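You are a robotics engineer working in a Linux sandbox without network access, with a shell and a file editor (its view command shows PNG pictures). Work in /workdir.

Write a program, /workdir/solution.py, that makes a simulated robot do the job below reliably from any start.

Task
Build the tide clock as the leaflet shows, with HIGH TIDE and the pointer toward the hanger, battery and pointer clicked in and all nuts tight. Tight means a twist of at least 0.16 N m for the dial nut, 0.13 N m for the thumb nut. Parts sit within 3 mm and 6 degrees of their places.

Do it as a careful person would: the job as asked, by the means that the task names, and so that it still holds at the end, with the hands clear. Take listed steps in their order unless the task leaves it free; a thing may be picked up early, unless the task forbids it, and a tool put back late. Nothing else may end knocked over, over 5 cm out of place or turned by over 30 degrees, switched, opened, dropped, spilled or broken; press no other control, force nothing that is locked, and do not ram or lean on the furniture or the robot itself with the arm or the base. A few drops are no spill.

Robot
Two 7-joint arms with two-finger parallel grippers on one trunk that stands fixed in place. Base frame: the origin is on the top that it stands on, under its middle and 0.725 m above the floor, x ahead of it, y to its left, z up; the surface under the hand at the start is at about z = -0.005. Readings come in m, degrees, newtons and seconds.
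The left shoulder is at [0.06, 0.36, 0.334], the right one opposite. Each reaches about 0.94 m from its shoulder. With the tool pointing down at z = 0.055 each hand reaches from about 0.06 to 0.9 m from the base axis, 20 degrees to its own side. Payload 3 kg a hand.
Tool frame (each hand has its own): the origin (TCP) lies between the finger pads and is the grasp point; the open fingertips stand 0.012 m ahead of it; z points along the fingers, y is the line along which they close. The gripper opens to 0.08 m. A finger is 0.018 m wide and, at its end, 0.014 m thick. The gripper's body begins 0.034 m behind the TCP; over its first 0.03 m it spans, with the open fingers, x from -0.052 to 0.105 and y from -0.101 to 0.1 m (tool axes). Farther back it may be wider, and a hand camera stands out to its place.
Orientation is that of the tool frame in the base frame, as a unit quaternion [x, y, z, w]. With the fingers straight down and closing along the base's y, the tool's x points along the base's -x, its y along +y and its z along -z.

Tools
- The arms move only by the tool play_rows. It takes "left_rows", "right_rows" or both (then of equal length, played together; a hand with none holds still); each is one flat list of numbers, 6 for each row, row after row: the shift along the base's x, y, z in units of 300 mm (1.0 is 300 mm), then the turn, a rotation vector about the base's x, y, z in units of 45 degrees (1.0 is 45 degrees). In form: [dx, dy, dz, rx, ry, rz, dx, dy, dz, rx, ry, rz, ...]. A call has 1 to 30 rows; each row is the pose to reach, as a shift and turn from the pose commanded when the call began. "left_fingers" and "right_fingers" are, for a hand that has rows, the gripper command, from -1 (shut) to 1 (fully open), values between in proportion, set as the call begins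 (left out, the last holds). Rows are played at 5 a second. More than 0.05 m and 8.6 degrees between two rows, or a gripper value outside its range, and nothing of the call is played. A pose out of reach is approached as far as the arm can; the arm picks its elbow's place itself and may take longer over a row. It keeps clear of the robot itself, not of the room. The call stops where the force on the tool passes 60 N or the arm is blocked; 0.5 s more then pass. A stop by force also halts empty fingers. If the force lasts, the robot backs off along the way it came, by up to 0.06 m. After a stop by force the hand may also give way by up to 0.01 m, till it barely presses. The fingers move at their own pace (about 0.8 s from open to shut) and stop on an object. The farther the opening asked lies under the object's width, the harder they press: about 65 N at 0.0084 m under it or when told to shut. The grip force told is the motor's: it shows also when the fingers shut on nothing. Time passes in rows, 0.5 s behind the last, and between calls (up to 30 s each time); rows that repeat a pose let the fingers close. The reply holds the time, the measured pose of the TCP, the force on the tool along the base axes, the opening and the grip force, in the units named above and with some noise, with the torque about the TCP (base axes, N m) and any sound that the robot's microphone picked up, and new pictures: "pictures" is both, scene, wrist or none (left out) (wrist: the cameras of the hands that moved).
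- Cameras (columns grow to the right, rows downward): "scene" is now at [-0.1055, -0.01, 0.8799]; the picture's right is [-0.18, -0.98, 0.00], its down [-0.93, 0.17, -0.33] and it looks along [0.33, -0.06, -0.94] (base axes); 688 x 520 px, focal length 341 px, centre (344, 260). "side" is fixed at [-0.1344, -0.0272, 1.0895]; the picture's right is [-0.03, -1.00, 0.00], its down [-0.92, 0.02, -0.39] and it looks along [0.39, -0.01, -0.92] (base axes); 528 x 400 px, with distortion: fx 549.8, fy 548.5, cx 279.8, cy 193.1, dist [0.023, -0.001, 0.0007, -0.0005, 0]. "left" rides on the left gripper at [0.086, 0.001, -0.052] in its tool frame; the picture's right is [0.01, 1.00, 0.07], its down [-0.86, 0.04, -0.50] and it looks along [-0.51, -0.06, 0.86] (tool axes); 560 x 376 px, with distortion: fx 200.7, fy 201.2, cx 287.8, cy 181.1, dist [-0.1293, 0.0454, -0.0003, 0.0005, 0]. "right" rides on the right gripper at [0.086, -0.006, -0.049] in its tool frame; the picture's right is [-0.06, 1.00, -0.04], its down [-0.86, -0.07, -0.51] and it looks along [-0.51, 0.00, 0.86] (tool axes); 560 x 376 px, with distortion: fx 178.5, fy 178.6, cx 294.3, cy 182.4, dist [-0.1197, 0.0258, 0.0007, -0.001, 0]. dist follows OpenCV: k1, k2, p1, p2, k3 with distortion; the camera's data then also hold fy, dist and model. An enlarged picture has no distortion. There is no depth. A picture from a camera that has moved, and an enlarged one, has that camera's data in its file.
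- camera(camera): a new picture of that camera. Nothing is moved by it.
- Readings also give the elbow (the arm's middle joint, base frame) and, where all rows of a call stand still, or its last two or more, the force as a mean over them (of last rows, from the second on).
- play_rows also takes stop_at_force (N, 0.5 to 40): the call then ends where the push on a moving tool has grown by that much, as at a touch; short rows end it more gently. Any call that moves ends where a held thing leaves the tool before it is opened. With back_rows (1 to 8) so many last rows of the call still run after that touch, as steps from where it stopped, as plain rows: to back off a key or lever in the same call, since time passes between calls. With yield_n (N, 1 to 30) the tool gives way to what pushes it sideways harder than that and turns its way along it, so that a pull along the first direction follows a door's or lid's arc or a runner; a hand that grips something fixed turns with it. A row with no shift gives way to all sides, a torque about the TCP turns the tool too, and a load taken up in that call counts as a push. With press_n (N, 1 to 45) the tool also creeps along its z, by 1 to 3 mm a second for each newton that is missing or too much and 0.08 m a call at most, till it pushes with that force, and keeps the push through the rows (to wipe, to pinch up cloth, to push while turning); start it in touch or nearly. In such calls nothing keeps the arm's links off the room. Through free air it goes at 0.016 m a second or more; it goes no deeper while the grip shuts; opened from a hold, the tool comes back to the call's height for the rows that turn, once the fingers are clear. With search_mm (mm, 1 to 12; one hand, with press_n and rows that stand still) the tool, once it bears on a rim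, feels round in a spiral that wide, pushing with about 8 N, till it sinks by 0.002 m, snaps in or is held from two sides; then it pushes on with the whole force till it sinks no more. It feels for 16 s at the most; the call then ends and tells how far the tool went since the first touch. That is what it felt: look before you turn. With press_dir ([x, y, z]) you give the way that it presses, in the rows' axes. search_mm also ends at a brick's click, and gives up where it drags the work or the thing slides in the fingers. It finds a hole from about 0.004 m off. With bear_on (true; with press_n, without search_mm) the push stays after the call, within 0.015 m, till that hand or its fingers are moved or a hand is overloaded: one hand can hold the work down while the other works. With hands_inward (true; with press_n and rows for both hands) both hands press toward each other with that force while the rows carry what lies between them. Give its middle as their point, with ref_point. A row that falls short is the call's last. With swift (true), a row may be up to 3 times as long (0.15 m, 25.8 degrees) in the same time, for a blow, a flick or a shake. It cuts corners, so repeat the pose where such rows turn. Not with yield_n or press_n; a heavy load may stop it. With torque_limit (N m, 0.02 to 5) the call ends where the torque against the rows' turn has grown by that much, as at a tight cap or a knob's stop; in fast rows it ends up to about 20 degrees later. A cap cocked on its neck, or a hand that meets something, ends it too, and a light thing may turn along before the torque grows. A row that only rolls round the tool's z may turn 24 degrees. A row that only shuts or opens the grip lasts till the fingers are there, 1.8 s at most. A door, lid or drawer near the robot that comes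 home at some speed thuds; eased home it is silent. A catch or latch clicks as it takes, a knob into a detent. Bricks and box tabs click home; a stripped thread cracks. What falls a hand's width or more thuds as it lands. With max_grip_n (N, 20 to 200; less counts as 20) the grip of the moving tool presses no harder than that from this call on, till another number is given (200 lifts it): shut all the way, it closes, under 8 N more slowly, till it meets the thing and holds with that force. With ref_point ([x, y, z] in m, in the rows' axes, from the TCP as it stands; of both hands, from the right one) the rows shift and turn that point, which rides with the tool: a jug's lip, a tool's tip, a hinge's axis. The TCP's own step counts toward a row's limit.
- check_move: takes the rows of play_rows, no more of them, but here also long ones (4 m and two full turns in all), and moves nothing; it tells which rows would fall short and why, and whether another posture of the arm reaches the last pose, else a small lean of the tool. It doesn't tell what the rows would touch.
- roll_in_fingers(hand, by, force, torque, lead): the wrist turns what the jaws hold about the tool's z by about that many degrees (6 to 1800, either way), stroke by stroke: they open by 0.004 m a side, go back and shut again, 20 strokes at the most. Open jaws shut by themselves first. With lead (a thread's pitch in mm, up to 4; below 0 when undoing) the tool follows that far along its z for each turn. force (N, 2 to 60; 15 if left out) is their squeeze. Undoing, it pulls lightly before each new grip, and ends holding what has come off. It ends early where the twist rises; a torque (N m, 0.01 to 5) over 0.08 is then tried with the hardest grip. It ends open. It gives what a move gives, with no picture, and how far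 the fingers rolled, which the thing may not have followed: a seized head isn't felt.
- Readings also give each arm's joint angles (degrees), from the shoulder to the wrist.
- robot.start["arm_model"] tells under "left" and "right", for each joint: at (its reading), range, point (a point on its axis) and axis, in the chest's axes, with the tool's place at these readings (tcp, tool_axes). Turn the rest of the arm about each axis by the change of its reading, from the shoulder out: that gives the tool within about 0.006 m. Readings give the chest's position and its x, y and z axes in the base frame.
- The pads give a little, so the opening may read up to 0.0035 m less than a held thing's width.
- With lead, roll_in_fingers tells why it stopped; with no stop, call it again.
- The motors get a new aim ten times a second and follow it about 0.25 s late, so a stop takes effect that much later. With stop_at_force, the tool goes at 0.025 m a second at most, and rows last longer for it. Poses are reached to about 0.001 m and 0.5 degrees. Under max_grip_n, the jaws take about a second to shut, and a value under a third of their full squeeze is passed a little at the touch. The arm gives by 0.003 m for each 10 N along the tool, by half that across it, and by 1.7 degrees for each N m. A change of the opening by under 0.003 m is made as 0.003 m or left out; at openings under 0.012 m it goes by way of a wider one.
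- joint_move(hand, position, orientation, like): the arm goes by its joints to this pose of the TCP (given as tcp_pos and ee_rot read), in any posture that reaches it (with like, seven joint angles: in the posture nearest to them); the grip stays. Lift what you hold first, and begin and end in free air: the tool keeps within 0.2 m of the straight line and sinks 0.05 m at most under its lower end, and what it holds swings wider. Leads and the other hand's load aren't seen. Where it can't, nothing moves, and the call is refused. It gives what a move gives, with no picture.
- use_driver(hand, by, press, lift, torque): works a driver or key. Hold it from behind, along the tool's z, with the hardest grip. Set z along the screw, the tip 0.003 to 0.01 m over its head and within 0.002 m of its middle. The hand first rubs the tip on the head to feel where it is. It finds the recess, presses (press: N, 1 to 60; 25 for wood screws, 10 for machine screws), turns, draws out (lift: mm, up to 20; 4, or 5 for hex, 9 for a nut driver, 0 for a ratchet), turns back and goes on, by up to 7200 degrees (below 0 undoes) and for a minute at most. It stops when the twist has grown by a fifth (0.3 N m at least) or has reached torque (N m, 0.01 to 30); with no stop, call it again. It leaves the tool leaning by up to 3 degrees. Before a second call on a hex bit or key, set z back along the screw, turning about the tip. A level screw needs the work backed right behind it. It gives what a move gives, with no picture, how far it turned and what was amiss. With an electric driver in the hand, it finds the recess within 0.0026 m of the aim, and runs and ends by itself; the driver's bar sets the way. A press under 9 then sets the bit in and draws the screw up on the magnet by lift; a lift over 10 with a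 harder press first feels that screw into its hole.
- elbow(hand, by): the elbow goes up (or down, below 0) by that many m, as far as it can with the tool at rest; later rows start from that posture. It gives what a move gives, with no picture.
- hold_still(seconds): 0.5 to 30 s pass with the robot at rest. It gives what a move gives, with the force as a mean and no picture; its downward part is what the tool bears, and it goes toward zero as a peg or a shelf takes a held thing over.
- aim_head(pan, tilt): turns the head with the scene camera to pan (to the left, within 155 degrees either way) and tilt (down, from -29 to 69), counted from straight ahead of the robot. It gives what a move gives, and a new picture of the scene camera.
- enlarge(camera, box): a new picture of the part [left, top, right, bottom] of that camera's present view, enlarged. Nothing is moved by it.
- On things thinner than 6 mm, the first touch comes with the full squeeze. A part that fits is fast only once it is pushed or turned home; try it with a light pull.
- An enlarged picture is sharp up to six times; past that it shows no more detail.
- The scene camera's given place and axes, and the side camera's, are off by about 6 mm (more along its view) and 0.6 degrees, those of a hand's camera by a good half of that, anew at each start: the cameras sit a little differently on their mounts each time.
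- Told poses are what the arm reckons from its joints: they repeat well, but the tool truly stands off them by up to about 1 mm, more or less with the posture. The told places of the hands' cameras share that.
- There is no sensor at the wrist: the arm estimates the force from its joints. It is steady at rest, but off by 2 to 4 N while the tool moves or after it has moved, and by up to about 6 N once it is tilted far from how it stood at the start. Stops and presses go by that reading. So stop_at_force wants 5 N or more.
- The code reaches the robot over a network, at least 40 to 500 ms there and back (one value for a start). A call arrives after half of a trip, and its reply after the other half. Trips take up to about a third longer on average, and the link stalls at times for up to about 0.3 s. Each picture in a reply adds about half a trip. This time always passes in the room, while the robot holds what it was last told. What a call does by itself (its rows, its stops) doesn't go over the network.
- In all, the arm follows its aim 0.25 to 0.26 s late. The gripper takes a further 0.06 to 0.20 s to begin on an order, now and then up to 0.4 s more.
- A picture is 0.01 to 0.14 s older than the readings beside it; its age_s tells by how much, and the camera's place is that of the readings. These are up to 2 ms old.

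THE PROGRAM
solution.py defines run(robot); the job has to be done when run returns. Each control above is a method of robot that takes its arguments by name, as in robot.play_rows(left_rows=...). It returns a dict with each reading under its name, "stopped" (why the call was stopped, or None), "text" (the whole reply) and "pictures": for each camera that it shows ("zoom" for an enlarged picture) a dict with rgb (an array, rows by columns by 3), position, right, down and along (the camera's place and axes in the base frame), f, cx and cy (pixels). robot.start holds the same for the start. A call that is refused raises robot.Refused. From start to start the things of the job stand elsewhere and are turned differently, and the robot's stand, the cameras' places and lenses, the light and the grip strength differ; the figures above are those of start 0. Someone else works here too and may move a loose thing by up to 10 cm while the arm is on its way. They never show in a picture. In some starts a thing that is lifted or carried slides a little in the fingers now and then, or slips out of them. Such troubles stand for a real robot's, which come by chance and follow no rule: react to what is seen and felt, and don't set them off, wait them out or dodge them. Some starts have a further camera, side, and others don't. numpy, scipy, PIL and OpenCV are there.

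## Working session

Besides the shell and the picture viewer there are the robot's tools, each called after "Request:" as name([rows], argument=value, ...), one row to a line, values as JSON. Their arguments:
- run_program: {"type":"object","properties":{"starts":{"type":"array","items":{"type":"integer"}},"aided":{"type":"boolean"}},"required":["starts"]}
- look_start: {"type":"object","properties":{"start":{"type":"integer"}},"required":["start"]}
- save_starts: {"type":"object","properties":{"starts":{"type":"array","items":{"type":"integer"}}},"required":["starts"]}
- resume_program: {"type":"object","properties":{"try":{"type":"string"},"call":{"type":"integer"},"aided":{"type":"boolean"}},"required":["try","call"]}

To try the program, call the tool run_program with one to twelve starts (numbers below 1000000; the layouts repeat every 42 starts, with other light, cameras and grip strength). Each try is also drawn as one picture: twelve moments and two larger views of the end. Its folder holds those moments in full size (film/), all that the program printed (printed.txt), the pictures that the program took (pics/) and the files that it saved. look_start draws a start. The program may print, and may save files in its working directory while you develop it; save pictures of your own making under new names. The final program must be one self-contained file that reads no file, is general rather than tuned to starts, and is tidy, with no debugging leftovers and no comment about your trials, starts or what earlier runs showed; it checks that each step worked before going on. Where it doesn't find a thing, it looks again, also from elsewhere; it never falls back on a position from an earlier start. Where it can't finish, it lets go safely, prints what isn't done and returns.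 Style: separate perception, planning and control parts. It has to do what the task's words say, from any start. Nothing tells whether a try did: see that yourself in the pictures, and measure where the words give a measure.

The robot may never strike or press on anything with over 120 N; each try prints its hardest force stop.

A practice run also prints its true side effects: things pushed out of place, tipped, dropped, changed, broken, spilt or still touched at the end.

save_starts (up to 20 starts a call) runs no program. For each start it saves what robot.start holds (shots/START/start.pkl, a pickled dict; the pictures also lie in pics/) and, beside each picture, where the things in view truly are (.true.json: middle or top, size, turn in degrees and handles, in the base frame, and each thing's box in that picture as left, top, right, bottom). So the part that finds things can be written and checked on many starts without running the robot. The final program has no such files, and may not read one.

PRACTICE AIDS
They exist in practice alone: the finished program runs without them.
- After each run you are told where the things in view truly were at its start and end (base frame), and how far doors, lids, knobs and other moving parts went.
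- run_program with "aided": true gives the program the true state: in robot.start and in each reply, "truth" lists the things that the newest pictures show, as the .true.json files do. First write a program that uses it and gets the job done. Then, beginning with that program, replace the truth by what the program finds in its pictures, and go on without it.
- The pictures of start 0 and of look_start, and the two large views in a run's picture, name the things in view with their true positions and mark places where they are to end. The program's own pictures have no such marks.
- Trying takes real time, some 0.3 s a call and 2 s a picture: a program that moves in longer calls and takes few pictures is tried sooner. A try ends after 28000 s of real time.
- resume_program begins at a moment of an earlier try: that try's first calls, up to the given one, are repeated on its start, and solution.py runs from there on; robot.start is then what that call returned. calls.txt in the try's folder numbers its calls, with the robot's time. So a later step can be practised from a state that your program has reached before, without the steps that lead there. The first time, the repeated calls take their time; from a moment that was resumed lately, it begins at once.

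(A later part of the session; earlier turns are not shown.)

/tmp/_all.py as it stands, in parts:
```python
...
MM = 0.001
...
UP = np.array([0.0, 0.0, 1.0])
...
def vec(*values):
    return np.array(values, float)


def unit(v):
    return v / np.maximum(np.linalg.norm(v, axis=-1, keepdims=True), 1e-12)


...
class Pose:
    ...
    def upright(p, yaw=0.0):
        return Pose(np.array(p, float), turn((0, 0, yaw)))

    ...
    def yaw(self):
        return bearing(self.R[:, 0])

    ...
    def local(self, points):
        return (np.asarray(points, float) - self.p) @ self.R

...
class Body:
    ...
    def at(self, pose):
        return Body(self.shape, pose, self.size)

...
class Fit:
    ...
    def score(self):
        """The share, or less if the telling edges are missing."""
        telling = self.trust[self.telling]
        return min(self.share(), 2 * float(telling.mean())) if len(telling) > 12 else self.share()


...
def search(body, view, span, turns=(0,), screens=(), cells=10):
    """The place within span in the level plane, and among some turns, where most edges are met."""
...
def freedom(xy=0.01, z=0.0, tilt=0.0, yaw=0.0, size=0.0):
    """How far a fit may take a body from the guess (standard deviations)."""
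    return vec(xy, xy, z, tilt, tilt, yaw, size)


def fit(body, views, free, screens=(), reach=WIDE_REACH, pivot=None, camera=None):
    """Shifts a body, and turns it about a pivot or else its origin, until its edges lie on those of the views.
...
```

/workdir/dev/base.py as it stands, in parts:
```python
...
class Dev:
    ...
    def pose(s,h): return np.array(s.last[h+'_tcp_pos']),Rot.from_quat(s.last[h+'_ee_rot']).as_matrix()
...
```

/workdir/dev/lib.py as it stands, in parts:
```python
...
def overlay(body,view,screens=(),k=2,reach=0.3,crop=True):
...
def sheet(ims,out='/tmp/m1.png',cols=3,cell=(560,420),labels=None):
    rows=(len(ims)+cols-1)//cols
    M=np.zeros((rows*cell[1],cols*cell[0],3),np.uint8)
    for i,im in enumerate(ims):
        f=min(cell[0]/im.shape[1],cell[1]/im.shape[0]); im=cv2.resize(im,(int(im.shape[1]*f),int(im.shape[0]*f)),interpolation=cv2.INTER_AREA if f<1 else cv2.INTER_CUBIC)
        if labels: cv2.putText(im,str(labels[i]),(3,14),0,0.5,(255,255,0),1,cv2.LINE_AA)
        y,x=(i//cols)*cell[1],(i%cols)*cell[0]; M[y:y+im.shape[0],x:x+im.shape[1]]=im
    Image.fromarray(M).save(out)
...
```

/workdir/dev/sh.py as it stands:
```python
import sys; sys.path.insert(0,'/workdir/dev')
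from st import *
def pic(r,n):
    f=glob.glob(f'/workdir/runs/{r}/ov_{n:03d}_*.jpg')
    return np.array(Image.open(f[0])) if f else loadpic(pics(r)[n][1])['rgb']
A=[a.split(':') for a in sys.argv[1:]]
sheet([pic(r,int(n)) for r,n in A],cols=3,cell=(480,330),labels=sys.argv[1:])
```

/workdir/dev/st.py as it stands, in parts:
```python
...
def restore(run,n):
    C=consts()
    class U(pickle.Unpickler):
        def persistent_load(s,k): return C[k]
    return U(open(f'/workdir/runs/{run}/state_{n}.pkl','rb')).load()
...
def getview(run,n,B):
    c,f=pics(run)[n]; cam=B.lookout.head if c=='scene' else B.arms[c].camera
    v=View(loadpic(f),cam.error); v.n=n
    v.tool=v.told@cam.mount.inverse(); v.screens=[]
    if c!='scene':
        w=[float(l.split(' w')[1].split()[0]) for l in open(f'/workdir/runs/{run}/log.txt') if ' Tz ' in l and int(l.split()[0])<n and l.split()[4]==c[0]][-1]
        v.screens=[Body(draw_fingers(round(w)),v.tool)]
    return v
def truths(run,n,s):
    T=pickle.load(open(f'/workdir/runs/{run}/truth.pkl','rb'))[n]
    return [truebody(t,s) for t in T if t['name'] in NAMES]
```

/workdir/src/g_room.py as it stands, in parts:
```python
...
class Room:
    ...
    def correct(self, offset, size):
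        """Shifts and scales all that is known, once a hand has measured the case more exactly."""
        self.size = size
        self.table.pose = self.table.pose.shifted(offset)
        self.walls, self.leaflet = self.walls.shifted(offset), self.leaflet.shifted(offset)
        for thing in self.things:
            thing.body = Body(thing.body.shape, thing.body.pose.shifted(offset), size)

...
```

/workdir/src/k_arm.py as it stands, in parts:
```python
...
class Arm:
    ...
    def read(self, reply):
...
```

```bash
cd /workdir && grep -n "enlarge" runs/051_start113/log.txt | awk '{print $1,$2,$3,$4,$5,$6}' | awk -F: '{print $2}' | awk '$1>=212 && $1<=240'; ls runs/051_start113/ov_238* runs/051_start113/state_*; cd dev && python sh.py 051_start113:215 051_start113:218 051_start113:221 051_start113:227 051_start113:231 051_start113:238
```

```text
215 264 . enlarge left 
218 268 . enlarge left 
221 274 . enlarge left 
227 281 . enlarge left 
228 281 . enlarge left 
231 287 . enlarge left 
238 298 . enlarge left 
runs/051_start113/ov_238_calibrate.jpg
runs/051_start113/state_16.pkl
runs/051_start113/state_169.pkl
runs/051_start113/state_203.pkl
runs/051_start113/state_255.pkl
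runs/051_start113/state_298.pkl
runs/051_start113/state_343.pkl
runs/051_start113/state_388.pkl
runs/051_start113/state_433.pkl
runs/051_start113/state_478.pkl
runs/051_start113/state_523.pkl
runs/051_start113/state_73.pkl
```

View /tmp/m1.png

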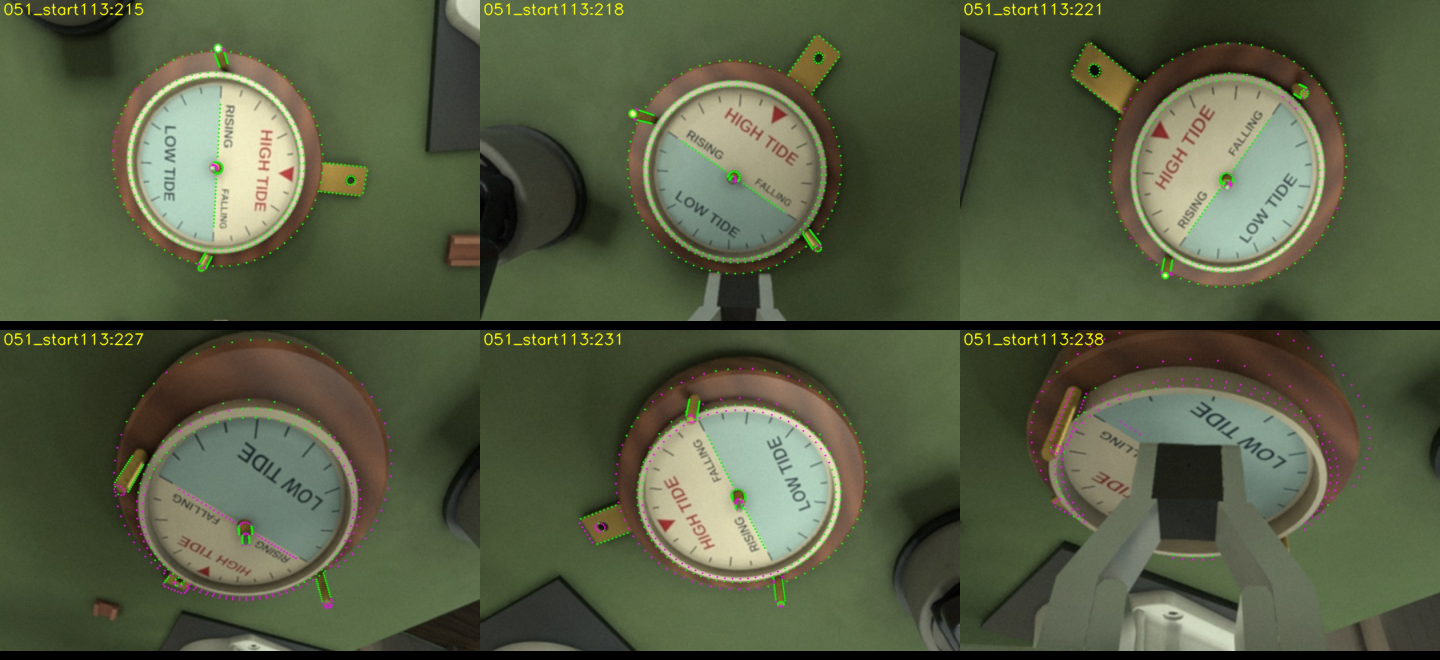

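```bash
cd /workdir/dev && cat lib.py | head -60; cat > t38.py <<'E'
from st import *
run='051_start113'
B=restore(run,203); room=B.room; arm=B.arms['left']
views=[getview(run,n,B) for n in (215,218,221,231,238)]
clock=room.clock
print(clock.body.pose.p, clock.body.size, room.level)
T=[t for t in truths(run,215,room.size)]
for dz in (-0.012,-0.008,-0.004,0,0.004,0.008,0.012):
    for v in views: v.correct(np.zeros(6))
    sight=[clock.body.at(Pose(vec(*p)*MM,clock.body.pose.R)) for p in ([151.9,95.3,-5.6],[154.8,101.5,-5.6],[160.9,97.6,-5.6],[164.2,91.7,-5.6])]
    level=room.level
    rows = [np.c_[np.eye(3), -view.told.R] for view, _ in zip(views, sight)] + [np.diag([0, 0, 3, 0.3, 0.3, 0.2])]
    goals = [body.pose.p for body in sight] + [vec(0, 0, 3 * level, 0, 0, 0)]
    x, y, _, *shift = np.linalg.lstsq(np.vstack(rows), np.concatenate(goals), rcond=None)[0]
    body = sight[0].at(Pose(vec(x, y, level), sight[0].pose.R))
    shift=np.array(shift)+dz*(views[0].told.R.T@UP)
    found = fit(body, views, freedom(z=0, yaw=3, size=0.02), reach=(5, 3, 2, 1.2, 0.7, 0.4), camera=(np.r_[shift, 0, 0, 0], vec(0.004, 0.004, 0.006, 0.4, 0.4, 0.4)))
    print(dz,np.round(shift*1e3,1),np.round(found.body.pose.p*1e3,1),round(found.body.size,4),np.round(found.camera_error*[1e3,1e3,1e3,1,1,1],2),[round(fit(found.body, [view], freedom(xy=0.2 * MM), reach=(0.6,)).score(),2) for view in views])
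print([np.round(v.told.R.T@UP,2) for v in views])
E
python t38.py
```

```text
import glob,json,sys,os
_src=''.join(open(f).read() for f in sorted(glob.glob('/workdir/src/*.py')))
open('/tmp/_all.py','w').write(_src)
exec(compile(_src,'/tmp/_all.py','exec'))
from PIL import Image
np.set_printoptions(precision=4,suppress=True,linewidth=160)
def loadpic(f):
    p=json.load(open(f.replace('.png','.json'))); p['rgb']=np.array(Image.open(f).convert('RGB')); return p
def LV(run,n,err=np.zeros(6)):
    return View(loadpic(glob.glob(f'/workdir/runs/{run:03d}_*/pics/{n:03d}_zoom.png')[0]),err)
def overlay(body,view,screens=(),k=2,reach=0.3,crop=True):
    im=cv2.resize(view.rgb,None,fx=k,fy=k,interpolation=cv2.INTER_CUBIC)
    P=[]
    for b in (body if isinstance(body,list) else [body]):
        t=Trace(b,view,screens)
        if not len(t.index): continue
        o,w=t.nearest_edges(reach*MM)
        for p,q in zip(t.pixels,w):
            c=((p+0.5)*k-0.5); P.append(c)
            cv2.circle(im,(int(c[0]*16),int(c[1]*16)),20,(0,255,0) if q>0.4 else (255,0,255),-1,cv2.LINE_AA,4)
    if crop and P:
        P=np.array(P);a=np.maximum(P.min(0)-30,0).astype(int);b=(P.max(0)+30).astype(int)
        im=im[a[1]:b[1],a[0]:b[0]]
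    return im
def sheet(ims,out='/tmp/m1.png',cols=3,cell=(560,420),labels=None):
    rows=(len(ims)+cols-1)//cols
    M=np.zeros((rows*cell[1],cols*cell[0],3),np.uint8)
    for i,im in enumerate(ims):
        f=min(cell[0]/im.shape[1],cell[1]/im.shape[0]); im=cv2.resize(im,(int(im.shape[1]*f),int(im.shape[0]*f)),interpolation=cv2.INTER_AREA if f<1 else cv2.INTER_CUBIC)
        if labels: cv2.putText(im,str(labels[i]),(3,14),0,0.5,(255,255,0),1,cv2.LINE_AA)
        y,x=(i//cols)*cell[1],(i%cols)*cell[0]; M[y:y+im.shape[0],x:x+im.shape[1]]=im
    Image.fromarray(M).save(out)
def refine_shape(make,params,sets,fixed=(),reach=(0.8,0.5,0.4,0.3,0.3),free=freedom(0.01,0.003,0,5),prior=1.0):
    """sets: list of [body, views, screens]; solves the drawing's dimensions together with the poses"""
    from scipy.optimize import least_squares
    names=[k for k in params if k not in fixed]; params=dict(params); p0=dict(params)
    act=np.flatnonzero(free)
    for r in reach:
        sh=make(**params); obs=[]
        for i,S in enumerate(sets):
            S[0]=Body(sh,S[0].pose,S[0].size)
            for v in S[1]:
                t=Trace(S[0],v,S[2] if len(S)>2 else ())
                if not len(t.index): continue
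                o,w=t.nearest_edges(r*MM); obs.append((i,t,o,w))
        def unpack(x):
            P=dict(params); P.update({k:params[k]+x[j] for j,k in enumerate(names)})
            sh=make(**P); B=[]
            for i,S in enumerate(sets):
                st=np.zeros(7); st[act]=x[len(names)+i*len(act):][:len(act)]*free[act]*0.1
                B.append(Body(sh,S[0].pose,S[0].size).nudged(st))
            return P,B
        def res(x):
            P,B=unpack(x); out=[np.array([(P[k]-p0[k])/prior for k in names]),x[len(names):]*0.1]
            for i,t,o,w in obs:
                b=B[i]; px=t.view.project(b.to_room(b.shape.outline(b.to_drawing(t.view.pose.p))[t.index]))
                out.append((((px-t.pixels)*t.across).sum(1)-o)*np.sqrt(w))
            return np.concatenate(out)
        sol=least_squares(res,np.zeros(len(names)+len(sets)*len(act)),loss='soft_l1',f_scale=0.5,max_nfev=8,diff_step=None)
        params,B=unpack(sol.x)Traceback (most recent call last):
  File "/workdir/dev/t38.py", line 3, in <module>
    B=restore(run,203); room=B.room; arm=B.arms['left']
                             ^^^^^^
AttributeError: 'tuple' object has no attribute 'room'
```

```bash
cd /workdir/dev && sed -i 's/B=restore(run,203)/B=restore(run,203)[0]/' t38.py && python t38.py; grep -h "calib " ../runs/04[4-9]*/log.txt ../runs/05*/log.txt | sed -e 's/.*calib//' | awk '{print}' | cut -c1-150 | head -80
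```

```text
[ 0.1584  0.0972 -0.0056] 0.9506568860735506 -0.005578213840641692
-0.012 [ 0.8  3.  13.8] [158.   94.8  -5.6] 0.9634 [-0.61 10.15 -1.2   0.89  0.18  0.23] [0.75, 0.73, 0.7, 0.51, 0.23]
-0.008 [0.7 3.8 9.9] [158.   94.8  -5.6] 0.9634 [-0.6  10.17 -1.23  0.89  0.18  0.23] [0.75, 0.73, 0.7, 0.51, 0.23]
-0.004 [0.6 4.6 6. ] [158.   94.8  -5.6] 0.9635 [-0.6  10.17 -1.26  0.89  0.18  0.23] [0.75, 0.73, 0.7, 0.51, 0.23]
0 [0.4 5.4 2. ] [158.   94.8  -5.6] 0.9637 [-0.6  10.17 -1.29  0.89  0.18  0.23] [0.75, 0.73, 0.7, 0.51, 0.23]
0.004 [ 0.3  6.2 -1.9] [158.   94.8  -5.6] 0.9639 [-0.62 10.17 -1.36  0.89  0.19  0.23] [0.75, 0.73, 0.7, 0.51, 0.23]
0.008 [ 0.1  7.  -5.8] [158.   94.8  -5.6] 0.9644 [-0.69 10.15 -1.51  0.88  0.2   0.24] [0.75, 0.73, 0.7, 0.51, 0.23]
0.012 [-0.   7.8 -9.7] [158.   94.8  -5.6] 0.9655 [-0.76 10.11 -1.87  0.85  0.22  0.24] [0.75, 0.73, 0.7, 0.51, 0.24]
[array([-0.04,  0.2 , -0.98]), array([-0.04,  0.2 , -0.98]), array([-0.04,  0.52, -0.85]), array([-0.04,  0.52, -0.85]), array([-0.04,  0.52, -0.85])]
 right [4.5 0.7 0.6] [-0.18 -0.27  0.35] size0.9438 level-4.1 ['0.87', '0.87', '0.87', '0.88', '0.88', '0.87', '0.87', '0.91'] ERR[0.2 0.4 -0.1] y-0.3
 left [-1.9 -3.8 -0.2] [ 0.05  0.45 -0.21] size0.9466 level-4.8 ['0.87', '0.89', '0.84', '0.88', '0.88', '0.87', '0.88', '0.81'] ERR[0.0 -1.0 -0.8] y0
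 right [-2.7 4.2 5.0] [-0.25 -0.14 -0.36] size1.0441 level-6.7 ['0.88', '0.89', '0.87', '0.86', '0.90', '0.88', '0.89', '0.89'] ERR[-0.3 -0.1 0.3] y0.
 left [0.0 0.0 0.0] [0. 0. 0.] size1.0441 level-6.7 ['0.24', '0.23', '0.16', '0.17', '0.18', '0.17', '0.18', '0.33'] ERR[-1.8 2.8 0.3] y0.2
 left [0.0 0.0 0.0] [0. 0. 0.] size1.0441 level-6.7 ['0.25', '0.24', '0.25', '0.26', '0.27', '0.24', '0.28', '0.33'] ERR[-1.8 2.5 0.3] y0.2
 left [0.0 0.0 0.0] [0. 0. 0.] size1.0441 level-6.7 ['0.24', '0.24', '0.25', '0.26', '0.28', '0.24', '0.27', '0.33'] ERR[-1.7 3.0 0.3] y0.2
 left [-1.5 4.1 -0.3] [ 0.12 -0.01  0.04] size0.9399 level-3.2 ['0.86', '0.91', '0.87', '0.84', '0.90', '0.86', '0.91', '0.90'] ERR[-0.3 0.0 0.8] y0.2
 right [-1.1 2.1 -2.4] [ 0.27  0.3  -0.17] size0.9381 level-3.3 ['0.90', '0.90', '0.88', '0.86', '0.88', '0.90', '0.90', '0.91'] ERR[-0.0 0.4 0.7] y0.
 right [-0.2 2.7 5.3] [-0.09  0.26  0.43] size1.0595 level-2.4 ['0.86', '0.85', '0.86', '0.89', '0.87', '0.86', '0.84', '0.90'] ERR[-0.0 -0.3 0.6] y-0
 left [-0.6 -0.6 -3.0] [ 0.16 -0.15  0.21] size1.0605 level-2.1 ['0.79', '0.84', '0.79', '0.78', '0.78', '0.79', '0.84', '0.80'] ERR[0.3 -0.3 0.9] y-0
 left [0.5 -0.3 7.9] [ 0.01 -0.05 -0.19] size0.9518 level-5.8 ['0.87', '0.86', '0.86', '0.85', '0.88', '0.87', '0.86', '0.90'] ERR[-0.6 0.9 0.2] y0.1
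 right [3.7 0.1 2.9] [-0.29  0.27 -0.12] size0.9556 level-5.4 ['0.76', '0.79', '0.77', '0.79', '0.80', '0.76', '0.79', '0.82'] ERR[-0.3 0.6 0.6] y0.1
 right [-1.8 -1.3 6.1] [-0.06  0.18 -0.45] size0.9229 level-3.5 ['0.90', '0.89', '0.87', '0.91', '0.89', '0.89', '0.89', '0.87'] ERR[0.2 -0.9 0.5] y0.
 left [2.4 0.9 0.9] [-0.28 -0.04 -0.39] size0.9282 level-3.5 ['0.64', '0.63', '0.59', '0.60', '0.62', '0.63', '0.63', '0.62'] ERR[-0.2 0.1 0.5] y-0.2
 right [2.1 3.4 -4.0] [-0.16 -0.45 -0.38] size0.9978 level-4.9 ['0.89', '0.89', '0.88', '0.90', '0.90', '0.88', '0.89', '0.91'] ERR[-0.5 0.1 0.1] y-0.
 left [-3.2 1.1 -4.2] [-0.    0.43  0.05] size0.9986 level-4.9 ['0.79', '0.78', '0.77', '0.78', '0.78', '0.79', '0.77', '0.80'] ERR[-0.1 0.7 0.1] y-0.
 left [1.6 3.1 3.7] [ 0.2   0.25 -0.15] size0.9872 level-8.6 ['0.85', '0.87', '0.86', '0.84', '0.89', '0.85', '0.87', '0.90'] ERR[-0.1 -0.2 0.4] y-0.0
 right [-4.6 1.7 -4.3] [-0.04  0.23 -0.27] size0.9911 level-8.9 ['0.74', '0.79', '0.77', '0.79', '0.80', '0.74', '0.79', '0.86'] ERR[-0.1 -0.9 0.1] y-
 right [1.5 -0.4 3.9] [-0.08 -0.28 -0.12] size0.9750 level-7.7 ['0.85', '0.85', '0.85', '0.86', '0.87', '0.85', '0.84', '0.86'] ERR[-0.2 -0.3 0.3] y0.
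 left [0.7 1.4 1.2] [-0.09 -0.44 -0.27] size0.9761 level-7.6 ['0.67', '0.72', '0.64', '0.62', '0.60', '0.67', '0.72', '0.69'] ERR[-0.6 -0.8 0.4] y0.6
 right [-2.6 4.5 4.7] [-0.2  -0.18 -0.33] size1.0444 level-6.4 ['0.89', '0.88', '0.87', '0.86', '0.89', '0.89', '0.87', '0.89'] ERR[-0.2 -0.1 0.6] y0.
 left [1.0 2.1 -0.1] [-0.17 -0.04  0.05] size1.0523 level-6.5 ['0.59', '0.56', '0.54', '0.51', '0.48', '0.58', '0.56', '0.65'] ERR[0.1 0.1 0.5] y0.1
 right [-0.3 2.2 5.2] [-0.25  0.33  0.28] size1.0586 level-2.3 ['0.86', '0.87', '0.87', '0.88', '0.87', '0.86', '0.86', '0.89'] ERR[0.0 -0.5 0.7] y-0.
 left [-1.1 -0.4 -2.6] [ 0.19  0.07 -0.18] size1.0581 level-2.0 ['0.56', '0.54', '0.53', '0.55', '0.51', '0.56', '0.53', '0.58'] ERR[0.2 -0.6 1.0] y-0
 right [-1.6 -1.1 5.7] [-0.04  0.14 -0.48] size0.9252 level-3.6 ['0.90', '0.90', '0.87', '0.91', '0.89', '0.90', '0.90', '0.86'] ERR[0.1 -0.9 0.4] y0.
 right [1.2 -0.4 4.0] [-0.08 -0.2  -0.18] size0.9747 level-7.8 ['0.84', '0.85', '0.85', '0.87', '0.87', '0.84', '0.85', '0.86'] ERR[-0.2 -0.3 0.2] y0.
 left [0.0 1.3 1.3] [-0.12 -0.27 -0.12] size0.9750 level-7.3 ['0.86', '0.84', '0.82', '0.84', '0.86', '0.86', '0.84', '0.79'] ERR[-0.6 -0.7 0.7] y0.6
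 right [-0.7 1.7 6.0] [-0.28  0.45  0.27] size1.0537 level-2.1 ['0.85', '0.87', '0.86', '0.89', '0.88', '0.85', '0.85', '0.89'] ERR[0.1 -0.5 0.9] y0.0
 left [-0.8 -0.1 -3.0] [ 0.28 -0.02 -0.03] size1.0602 level-2.1 ['0.78', '0.83', '0.79', '0.79', '0.81', '0.78', '0.83', '0.75'] ERR[0.2 -0.5 0.9] y-0
 right [-1.4 -1.2 6.0] [-0.04  0.05 -0.35] size0.9241 level-3.6 ['0.90', '0.91', '0.87', '0.91', '0.89', '0.90', '0.91', '0.86'] ERR[0.2 -0.9 0.4] y0.
 left [2.4 0.9 1.9] [-0.24 -0.1  -0.31] size0.9228 level-3.3 ['0.71', '0.76', '0.71', '0.75', '0.71', '0.71', '0.76', '0.77'] ERR[0.1 -0.8 0.7] y0.3
 left [1.4 3.4 3.1] [ 0.24  0.25 -0.11] size0.9912 level-8.7 ['0.85', '0.87', '0.84', '0.84', '0.89', '0.84', '0.87', '0.85'] ERR[-0.0 -0.2 0.3] y-0.1
 right [-4.1 1.0 -4.1] [-0.15  0.   -0.04] size0.9908 level-9.2 ['0.75', '0.82', '0.77', '0.80', '0.78', '0.74', '0.82', '0.83'] ERR[-0.0 -0.9 -0.2] y
 right [1.8 -1.2 2.8] [-0.29 -0.33  0.43] size1.0542 level-6.0 ['0.87', '0.88', '0.86', '0.84', '0.88', '0.87', '0.88', '0.87'] ERR[-0.2 -0.4 -0.0] y-
 left [0.3 1.6 4.8] [-0.34  0.29  0.16] size1.0554 level-5.8 ['0.78', '0.78', '0.77', '0.81', '0.78', '0.78', '0.79', '0.80'] ERR[-0.1 -0.9 0.2] y0.1
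 right [2.0 0.3 -5.0] [-0.19  0.03  0.21] size0.9341 level-5.5 ['0.87', '0.92', '0.89', '0.91', '0.89', '0.87', '0.92', '0.88'] ERR[-0.1 0.6 0.5] y-0.
 left [0.9 2.5 5.3] [-0.28 -0.26  0.36] size0.9328 level-5.0 ['0.71', '0.68', '0.66', '0.69', '0.68', '0.71', '0.67', '0.74'] ERR[0.7 0.4 1.0] y-1.2
 right [-3.0 0.9 -1.3] [0.09 0.02 0.2 ] size0.9689 level-7.4 ['0.89', '0.87', '0.87', '0.87', '0.89', '0.89', '0.87', '0.89'] ERR[-0.9 0.3 0.6] y-0.5
 left [2.3 -2.3 2.9] [ 0.13 -0.08  0.32] size0.9692 level-7.7 ['0.88', '0.89', '0.86', '0.87', '0.86', '0.88', '0.89', '0.83'] ERR[-0.5 -0.1 0.3] y-0.
 right [-4.7 -0.5 -4.8] [-0.41 -0.16  0.  ] size1.0685 level-0.6 ['0.87', '0.85', '0.86', '0.88', '0.85', '0.87', '0.85', '0.88'] ERR[-0.3 -0.4 0.4] y
 left [-3.0 1.3 3.1] [ 0.22 -0.14 -0.12] size1.0661 level-0.5 ['0.82', '0.82', '0.82', '0.86', '0.86', '0.82', '0.82', '0.75'] ERR[-0.3 -0.7 0.5] y-0.
 right [-1.3 -0.5 -4.4] [0.15 0.4  0.04] size1.0273 level-8.3 ['0.90', '0.89', '0.88', '0.86', '0.89', '0.90', '0.89', '0.87'] ERR[0.0 0.9 -0.3] y0.5
 left [-0.1 -2.2 -3.0] [0.05 0.33 0.18] size1.0250 level-8.8 ['0.88', '0.90', '0.85', '0.80', '0.89', '0.88', '0.90', '0.90'] ERR[-0.0 1.1 0.2] y0.5
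 right [1.8 -1.5 -1.6] [-0.59  0.03  0.1 ] size0.9353 level-0.2 ['0.86', '0.83', '0.83', '0.82', '0.83', '0.86', '0.84', '0.87'] ERR[0.9 0.6 0.8] y0.2
 left [1.1 -0.7 -4.3] [ 0.02  0.13 -0.3 ] size0.9341 level-0.5 ['0.77', '0.81', '0.76', '0.77', '0.75', '0.77', '0.81', '0.79'] ERR[0.0 -0.0 0.5] y0.4
 left [0.8 2.3 2.8] [0.39 0.08 0.03] size1.0208 level-3.5 ['0.87', '0.88', '0.86', '0.88', '0.86', '0.87', '0.88', '0.86'] ERR[-0.3 0.1 -0.5] y-0.3
 right [-2.1 3.7 -7.9] [-0.43  0.13 -0.  ] size1.0221 level-2.7 ['0.79', '0.81', '0.77', '0.76', '0.75', '0.79', '0.81', '0.76'] ERR[1.0 -0.1 0.3] y-0
 right [1.1 2.3 -4.7] [ 0.26 -0.15 -0.32] size1.0702 level-7.6 ['0.89', '0.83', '0.86', '0.85', '0.88', '0.89', '0.83', '0.91'] ERR[0.8 -0.4 0.4] y0.4
 left [-1.1 4.2 -0.5] [-0.26 -0.11 -0.04] size1.0728 level-7.7 ['0.65', '0.64', '0.60', '0.59', '0.60', '0.65', '0.64', '0.60'] ERR[-0.5 0.5 0.3] y0.5
 right [0.9 -1.1 2.5] [-0.29  0.02  0.07] size1.0551 level-6.0 ['0.86', '0.88', '0.86', '0.83', '0.88', '0.86', '0.88', '0.87'] ERR[-0.3 -0.2 -0.0] y0
 left [0.5 1.7 4.9] [-0.32  0.22  0.12] size1.0538 level-5.7 ['0.76', '0.77', '0.77', '0.82', '0.79', '0.76', '0.77', '0.80'] ERR[0.0 -0.8 0.3] y0.1
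 right [-3.0 4.5 4.9] [-0.2  -0.04 -0.42] size1.0435 level-6.5 ['0.88', '0.87', '0.86', '0.86', '0.89', '0.88', '0.87', '0.90'] ERR[-0.2 -0.1 0.5] y0.
 left [0.8 1.9 0.7] [-0.11  0.04 -0.04] size1.0472 level-6.4 ['0.87', '0.87', '0.84', '0.82', '0.84', '0.87', '0.88', '0.86'] ERR[0.3 0.4 0.6] y0.1
 left [-0.6 0.8 -0.2] [-0.26  0.   -0.19] size0.9907 level-0.9 ['0.89', '0.92', '0.89', '0.89', '0.91', '0.89', '0.92', '0.89'] ERR[0.0 -0.3 0.1] y-0.
 right [3.3 0.1 -6.6] [ 0.33  0.04 -0.11] size0.9895 level-1.1 ['0.80', '0.82', '0.79', '0.78', '0.78', '0.80', '0.82', '0.82'] ERR[0.1 0.2 -0.1] y0.4
 right [3.1 -0.7 -2.0] [ 0.08  0.2  -0.3 ] size1.0512 level-7.5 ['0.87', '0.86', '0.84', '0.86', '0.82', '0.87', '0.87', '0.88'] ERR[-0.4 -0.6 0.5] y-
 left [-0.1 0.7 -5.2] [-0.09 -0.16 -0.15] size1.0477 level-7.7 ['0.78', '0.78', '0.78', '0.76', '0.78', '0.78', '0.78', '0.85'] ERR[-0.4 0.0 0.3] y-0.
 right [2.1 1.5 -5.5] [-0.13  0.12 -0.13] size1.0210 level-5.1 ['0.89', '0.86', '0.84', '0.87', '0.84', '0.89', '0.86', '0.82'] ERR[-1.3 -0.1 -0.1] y0
 right [1.4 -1.5 -1.8] [-0.11 -0.    0.16] size0.9989 level-2.4 ['0.88', '0.90', '0.87', '0.88', '0.89', '0.88', '0.89', '0.91'] ERR[0.1 -0.4 0.6] y0.
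 left [2.9 0.1 3.8] [ 0.02 -0.06 -0.02] size1.0006 level-2.2 ['0.79', '0.77', '0.77', '0.79', '0.77', '0.79', '0.77', '0.81'] ERR[-0.0 -0.6 0.8] y0.5
 left [3.7 3.7 10.3] [ 0.17  0.16 -0.03] size0.9840 level-7.8 ['0.88', '0.85', '0.85', '0.88', '0.88', '0.88', '0.87', '0.89'] ERR[-0.6 0.0 0.2] y0.2
 right [-0.2 -0.4 -4.4] [-0.28 -0.05 -0.35] size0.9844 level-7.6 ['0.77', '0.80', '0.77', '0.77', '0.79', '0.78', '0.80', '0.75'] ERR[-0.4 0.3 0.4] y0
 right [1.7 1.0 -7.5] [-0.19  0.07 -0.15] size0.9850 level-4.7 ['0.86', '0.84', '0.85', '0.85', '0.88', '0.86', '0.84', '0.83'] ERR[0.1 0.3 0.3] y-0.2
 left [-0.2 -0.7 6.3] [ 0.16  0.34 -0.49] size0.9819 level-4.7 ['0.64', '0.62', '0.59', '0.63', '0.64', '0.64', '0.61', '0.63'] ERR[0.2 -0.5 0.3] y0.8
 right [-1.2 2.5 -3.0] [-0.05 -0.02 -0.18] size1.0570 level-7.6 ['0.87', '0.85', '0.85', '0.87', '0.85', '0.87', '0.85', '0.87'] ERR[-0.4 0.3 -0.6] y0
 left [1.4 -2.2 4.2] [-0.16 -0.19 -0.04] size1.0567 level-7.2 ['0.83', '0.87', '0.83', '0.85', '0.86', '0.83', '0.86', '0.86'] ERR[0.6 0.2 -0.2] y-0.1
 right [-2.9 1.3 0.8] [-0.07  0.37  0.12] size1.0194 level-0.7 ['0.89', '0.89', '0.85', '0.84', '0.87', '0.89', '0.89', '0.86'] ERR[0.1 0.6 0.3] y-0.1
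 left [-0.3 -1.2 3.6] [ 0.25 -0.14 -0.2 ] size1.0172 level-0.4 ['0.88', '0.87', '0.83', '0.78', '0.87', '0.88', '0.87', '0.89'] ERR[-0.1 0.1 0.6] y-0.
 left [1.6 -0.7 3.1] [ 0.06 -0.03  0.12] size0.9818 level-2.6 ['0.91', '0.92', '0.89', '0.91', '0.88', '0.90', '0.92', '0.91'] ERR[0.0 0.0 0.4] y-0.1
 right [0.4 -3.2 -3.2] [-0.48 -0.34  0.08] size0.9807 level-2.8 ['0.76', '0.78', '0.73', '0.74', '0.73', '0.76', '0.78', '0.75'] ERR[-0.3 -0.2 0.2] y-
 right [0.0 0.0 0.0] [0. 0. 0.] size0.9572 level-5.0 ['0.18', '0.15', '0.82', '0.85', '0.83', '0.88', '0.87', '0.85'] ERR[-0.4 0.2 1.2] y-0.0
 right [-0.4 0.1 0.3] [ 0.17 -0.48  0.8 ] size0.9558 level-5.5 ['0.86', '0.83', '0.84', '0.84', '0.87', '0.86', '0.83', '0.89'] ERR[-0.8 0.3 0.5] y-0.
 left [-1.6 0.0 -1.5] [-0.19  0.04  0.01] size0.9520 level-5.7 ['0.85', '0.84', '0.82', '0.81', '0.82', '0.85', '0.85', '0.84'] ERR[0.1 -0.2 0.3] y0.3
 left [-0.1 1.3 -2.8] [ 0.28 -0.1   0.02] size1.0131 level-6.0 ['0.88', '0.89', '0.85', '0.87', '0.83', '0.88', '0.88', '0.84'] ERR[0.0 0.2 0.0] y-0.7
 right [0.9 0.0 -4.0] [ 0.16  0.26 -0.44] size1.0090 level-5.4 ['0.88', '0.86', '0.85', '0.85', '0.86', '0.88', '0.86', '0.88'] ERR[0.4 0.1 0.6] y-0.4
 left [-0.5 1.1 -0.8] [-0.18 -0.07 -0.09] size0.9951 level-1.3 ['0.90', '0.92', '0.88', '0.88', '0.90', '0.89', '0.92', '0.88'] ERR[-0.0 -0.2 -0.3] y-
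 right [3.1 -0.3 -6.6] [0.22 0.04 0.07] size0.9900 level-1.2 ['0.79', '0.82', '0.79', '0.78', '0.78', '0.79', '0.82', '0.84'] ERR[0.2 -0.1 -0.2] y0.1
 right [0.3 -2.4 2.2] [ 0.26 -0.22  0.34] size1.0249 level-3.2 ['0.87', '0.85', '0.85', '0.87', '0.87', '0.87', '0.85', '0.86'] ERR[0.4 -0.3 0.8] y-0.
 left [3.4 -1.3 -2.4] [ 0.09 -0.36  0.59] size1.0259 level-2.9 ['0.83', '0.89', '0.84', '0.82', '0.89', '0.84', '0.89', '0.85'] ERR[0.2 -0.4 1.1] y-0.
 left [3.9 -1.5 -8.2] [-0.38 -0.23  0.24] size0.9250 level-5.1 ['0.86', '0.86', '0.84', '0.87', '0.90', '0.86', '0.86', '0.88'] ERR[0.1 0.6 -0.1] y-0.
```

```bash
cd /workdir/dev && cat > t38.py <<'E'
from st import *
run='051_start113'
B=restore(run,203)[0]; room=B.room; arm=B.arms['left']
ns=(215,218,221,227,231,238)
views=[getview(run,n,B) for n in ns]
clock=room.clock
ims=[]
for n,v in zip(ns,views):
    best=None
    for e in itertools.product((-4,4),(-3,3,9),(-12,-6,0,6,12)):
        f=fit(clock.body,[v],freedom(xy=0),reach=(5,3,2,1.2,0.7,0.4),camera=(np.r_[vec(*e)*MM,0,0,0],vec(0.008,0.008,0.012,0.4,0.4,0.4)))
        if not best or f.score()>best.score(): best=f
    v.correct(best.camera_error)
    print(n,round(best.score(),2),np.round(best.camera_error*[1e3,1e3,1e3,1,1,1],2),np.round(v.told.p*1e3), 'obj in cam',np.round(v.told.local(clock.body.pose.p)*1e3))
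    ims.append(overlay(clock.body,v))
sheet(ims,cols=3,cell=(480,330))
E
python t38.py; grep -n "class Camera" -A50 ../src/*.py | cut -d- -f3-
```

```text
215 0.81 [ 0.75  4.2   1.41 -0.47  0.42 -0.02] [153. 125. 232.] obj in cam [-19. -41. 235.]
218 0.81 [ 1.42  4.77  0.77 -0.22 -0.03 -0.18] [154. 124. 189.] obj in cam [ -1. -13. 196.]
221 0.8 [ 1.29  2.53  0.86 -0.   -0.14 -0.65] [226. 143. 357.] obj in cam [  26. -120.  351.]
227 0.79 [ 0.45  3.64  0.82 -0.77 -0.15 -0.41] [203.  18. 146.] obj in cam [ 13. -63. 165.]
231 0.79 [ 0.48  3.6   1.6  -0.61 -0.32 -0.65] [300.   8. 315.] obj in cam [ 21. -24. 360.]
238 0.81 [ 1.67  5.32  1.11 -0.65 -0.07 -0.17] [248. -37. 137.] obj in cam [  5.  63. 206.]
../src/k_arm.py:15:class Camera:
    """A camera on a carrier. error is how it truly sits on its mount, tone how the table looks to it."""

    def __init__(self, robot, name, picture, carrier):
        self.robot, self.name = robot, name
        self.mount = carrier.inverse() @ camera_pose(picture)
        self.frame = vec(*picture["rgb"].shape[1::-1])
        self.focal, self.centre = picture["f"], vec(picture["cx"], picture["cy"])
        self.bend = picture.get("dist", (0, 0))[:2]
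        self.half_angle = math.degrees(math.atan2(min(self.centre[1], self.frame[1] - self.centre[1]), self.focal))
        self.error = np.zeros(6)
        self.tone = None

    def box(self, carrier, points, margin):
        """The part of the picture that holds some points and a margin round them."""
        local = (carrier @ self.mount).local(points)
        depth = np.maximum(local[:, 2:], 0.03)
        flat = local[:, :2] / depth
        square = np.minimum((flat ** 2).sum(axis=1, keepdims=True), 2.5)
        pixels = flat * (1 + self.bend[0] * square + self.bend[1] * square ** 2) * self.focal + self.centre
        low = np.clip((pixels - margin * self.focal / depth).min(axis=0), 0, self.frame)
        high = np.clip((pixels + margin * self.focal / depth).max(axis=0), 0, self.frame)
        sides = self.frame * max(*((high - low) / self.frame), 1 / 6)
        corner = np.clip((low + high - sides) / 2, 0, self.frame - sides)
        return *corner, *(corner + sides)

    def look(self, carrier, points=None, margin=0.0, screens=()):
        box = (0, 0, *self.frame) if points is None else self.box(carrier, points, margin)
        reply = self.robot.enlarge(camera=self.name, box=[int(value) for value in box])
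        return View(reply["pictures"]["zoom"], self.error, screens)


def encode(start, poses):
    """Poses as the robot's rows, counted from a commanded pose; turns run on past half a circle."""
    rows, last = [], np.zeros(3)
    for pose in poses:
        rotvec = turn_between(start.R, pose.R)
        other = rotvec - 360 * unit(rotvec)
        last = other if np.linalg.norm(other - last) < np.linalg.norm(rotvec - last) else rotvec
        rows += [*((pose.p - start.p) / 0.3), *(last / 45)]
    return [float(value) for value in rows]


class Arm:
    """One arm with its gripper and camera. aim is the pose last commanded, pose the one last measured.

    load is the thing in the fingers, with its body placed in the tool frame.
    """

    def __init__(self, robot, hand, room):
        self.robot, self.hand, self.room = robot, hand, room
```

```bash
cd /workdir/dev && cat > t39.py <<'E'
from st import *
import re,time
def calibs(run):
    L=open(f'/workdir/runs/{run}/log.txt').read().split('\n'); cur=None
    for l in L:
        if '>> calibrate' in l: cur=dict(n=int(l.split()[0]),s=[])
        elif cur is not None and '>> study' in l: cur['s'].append(None)
        elif cur is not None and 'find_again True' in l:
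            m=re.search(r'\[(.*?)\] yaw(\S+)',l); cur['s'][-1]=(int(l.split()[0]),vec(*map(float,m[1].split()))*MM,float(m[2]))
        elif cur is not None and ' calib ' in l:
            cur['end']=int(l.split()[0]); cur['line']=l; cur['level']=float(re.search(r'level(\S+)',l)[1])*MM
            if len(cur['s'])==4 and all(cur['s']): yield cur
            cur=None
def start(sightings,views,level,rot):
    rows,goals=[np.diag([0,0,3,0.3,0.3,0.2,rot,rot,rot])],[vec(0,0,3*level,0,0,0,0,0,0)]
    for body,view in zip(sightings,views):
        ray=unit(body.pose.p-view.told.p); W=np.eye(3)-0.8*np.outer(ray,ray)
        lever=np.cross(view.told.local(body.pose.p),np.eye(3)).T*math.radians(1)
        rows.append(W@np.c_[np.eye(3),-view.told.R,view.told.R@lever]); goals.append(W@body.pose.p)
    x,y,_,*e=np.linalg.lstsq(np.vstack(rows),np.concatenate(goals),rcond=None)[0]
    return sightings[0].at(Pose(vec(x,y,level),sightings[0].pose.R)),vec(*e)
for run in sys.argv[1:]:
  for c in calibs(run):
    st=max(int(f.split('_')[-1][:-4]) for f in glob.glob(f'/workdir/runs/{run}/state_*') if int(f.split('_')[-1][:-4])<=c['n'])
    B=restore(run,st)[0]; room=B.room
    try: views=[getview(run,n,B) for n in [s[0] for s in c['s']]+[c['end']]]
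    except Exception as e: print(run,'skip',e); continue
    S=[room.clock.body.at(Pose.upright(p,y)) for _,p,y in c['s']]
    body,e=start(S,views,c['level'],0.0025)
    print(run,c['line'][11:60],'init',np.round(e*[1e3,1e3,1e3,1,1,1],2))
    for reach in ((5, 3, 2, 1.2, 0.7, 0.4),(2,1.2,0.7,0.4)):
        found=fit(body,views,freedom(yaw=3,size=0.02),reach=reach,camera=(e,vec(0.004, 0.004, 0.006, 0.4, 0.4, 0.4)))
        print('    ',np.round(found.body.pose.p*1e3,1),round(found.body.size,4),np.round(found.camera_error*[1e3,1e3,1e3,1,1,1],2),[round(fit(found.body, [view], freedom(xy=0.2 * MM), reach=(0.6,)).score(),2) for view in views])
    if run.endswith('113') and c['n']>240: break
E
python t39.py 051_start113 051_start71 051_start105 051_start111 051_start112
```

```text
051_start113 calib right [-2.7 4.6 3.1] [-0.19 -0.2  -0.04] si init [-2.78  3.68  3.54 -0.22 -0.14 -0.06]
     [158.3  96.9  -5.6] 0.9507 [-2.68  4.61  3.09 -0.19 -0.2  -0.04] [0.85, 0.86, 0.83, 0.83, 0.88]
     [158.3  96.9  -5.6] 0.9507 [-2.68  4.61  3.09 -0.19 -0.2  -0.04] [0.85, 0.86, 0.83, 0.83, 0.88]
051_start113 calib left [0.0 0.0 0.0] [0. 0. 0.] size0.9507 le init [-0.41  5.57  0.17 -0.04  0.14 -0.01]
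     [158.   94.8  -5.6] 0.9637 [-0.68 10.14 -1.28  0.89  0.2   0.23] [0.75, 0.73, 0.7, 0.51, 0.23]
     [158.   94.7  -5.6] 0.9644 [-1.08 10.   -1.49  0.84  0.28  0.25] [0.75, 0.72, 0.7, 0.52, 0.25]
051_start113 calib left [0.0 0.0 0.0] [0. 0. 0.] size0.9507 le init [-0.36  5.57  0.33 -0.04  0.12 -0.01]
     [157.9  94.5  -5.6] 0.9644 [-1.07  9.87 -1.64  0.78  0.28  0.2 ] [0.72, 0.71, 0.71, 0.53, 0.27]
     [157.9  94.5  -5.6] 0.9644 [-1.09  9.86 -1.64  0.78  0.28  0.2 ] [0.72, 0.71, 0.71, 0.52, 0.27]
051_start71 calib right [-1.1 0.1 -0.2] [ 0.13 -0.13  0.25] s init [-0.97 -0.41  0.06  0.05 -0.05 -0.01]
     [158.   97.2  -5.5] 0.958 [-1.06  0.13 -0.25  0.13 -0.13  0.25] [0.83, 0.87, 0.86, 0.85, 0.88]
     [158.   97.2  -5.5] 0.958 [-1.06  0.13 -0.25  0.13 -0.13  0.25] [0.83, 0.87, 0.86, 0.85, 0.88]
051_start71 calib left [-1.6 0.7 -2.5] [-0.06  0.02  0.01] si init [-1.57 -0.47 -0.32 -0.01 -0.05 -0.01]
     [157.8  97.3  -5.5] 0.9562 [-1.64  0.68 -2.48 -0.06  0.02  0.01] [0.82, 0.83, 0.86, 0.84, 0.86]
     [157.8  97.3  -5.5] 0.9562 [-1.63  0.68 -2.48 -0.06  0.02  0.01] [0.82, 0.83, 0.86, 0.84, 0.86]
051_start105 calib right [-1.6 2.3 -2.8] [-0.09  0.14 -0.22] s init [-0.4   3.79 -4.92  0.02 -0.04 -0.16]
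     [403.3 169.1  -7.7] 1.0567 [-1.59  2.29 -2.77 -0.09  0.14 -0.22] [0.87, 0.84, 0.87, 0.85, 0.86]
     [403.3 169.1  -7.7] 1.0567 [-1.59  2.29 -2.77 -0.09  0.14 -0.22] [0.87, 0.84, 0.87, 0.85, 0.85]
051_start105 calib left [1.4 -2.4 3.8] [-0.27 -0.23  0.2 ] siz init [ 0.62 -2.64  5.22 -0.09  0.   -0.01]
     [404.5 169.2  -7. ] 1.0572 [ 1.42 -2.4   3.83 -0.27 -0.23  0.19] [0.84, 0.86, 0.85, 0.87, 0.87]
     [404.5 169.2  -7. ] 1.0572 [ 1.42 -2.4   3.83 -0.27 -0.23  0.19] [0.84, 0.86, 0.85, 0.87, 0.87]
051_start111 calib right [0.3 -1.7 3.6] [-0.12 -0.23 -0.12] si init [-0.22 -0.27  2.86  0.21 -0.05 -0.05]
     [387.1 114.7  -5.9] 0.9336 [ 0.36 -1.68  3.57 -0.11 -0.23 -0.12] [0.87, 0.88, 0.85, 0.86, 0.84]
     [387.1 114.7  -5.9] 0.9336 [ 0.36 -1.68  3.57 -0.11 -0.23 -0.12] [0.87, 0.88, 0.85, 0.85, 0.84]
051_start111 calib left [3.1 0.1 3.5] [-0.06  0.04  0.01] size init [2.69 0.28 3.95 0.11 0.13 0.05]
     [386.9 117.6  -5.7] 0.9364 [ 3.12  0.1   3.47 -0.06  0.05  0.  ] [0.65, 0.63, 0.63, 0.62, 0.65]
     [386.9 117.6  -5.7] 0.9364 [ 3.13  0.1   3.46 -0.06  0.05  0.  ] [0.65, 0.63, 0.63, 0.62, 0.65]
051_start112 calib right [3.0 -1.2 -2.6] [-0.13 -0.34  0.19] s init [ 1.66 -1.34  1.92  0.03  0.05 -0.  ]
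     [367.5  24.7  -8. ] 0.9689 [ 2.95 -1.23 -2.54 -0.13 -0.34  0.19] [0.84, 0.82, 0.85, 0.85, 0.87]
     [367.5  24.7  -8. ] 0.9689 [ 2.95 -1.23 -2.53 -0.13 -0.34  0.19] [0.84, 0.82, 0.85, 0.85, 0.87]
051_start112 calib left [-1.1 -0.5 0.8] [ 0.38  0.03 -0.54] si init [-0.95 -0.46 -0.89  0.14 -0.1  -0.05]
     [368.   25.   -7.8] 0.9671 [-1.05 -0.53  0.83  0.39  0.02 -0.54] [0.83, 0.85, 0.87, 0.87, 0.83]
     [368.   25.   -7.8] 0.9671 [-1.05 -0.53  0.83  0.39  0.02 -0.54] [0.83, 0.85, 0.87, 0.87, 0.83]
```

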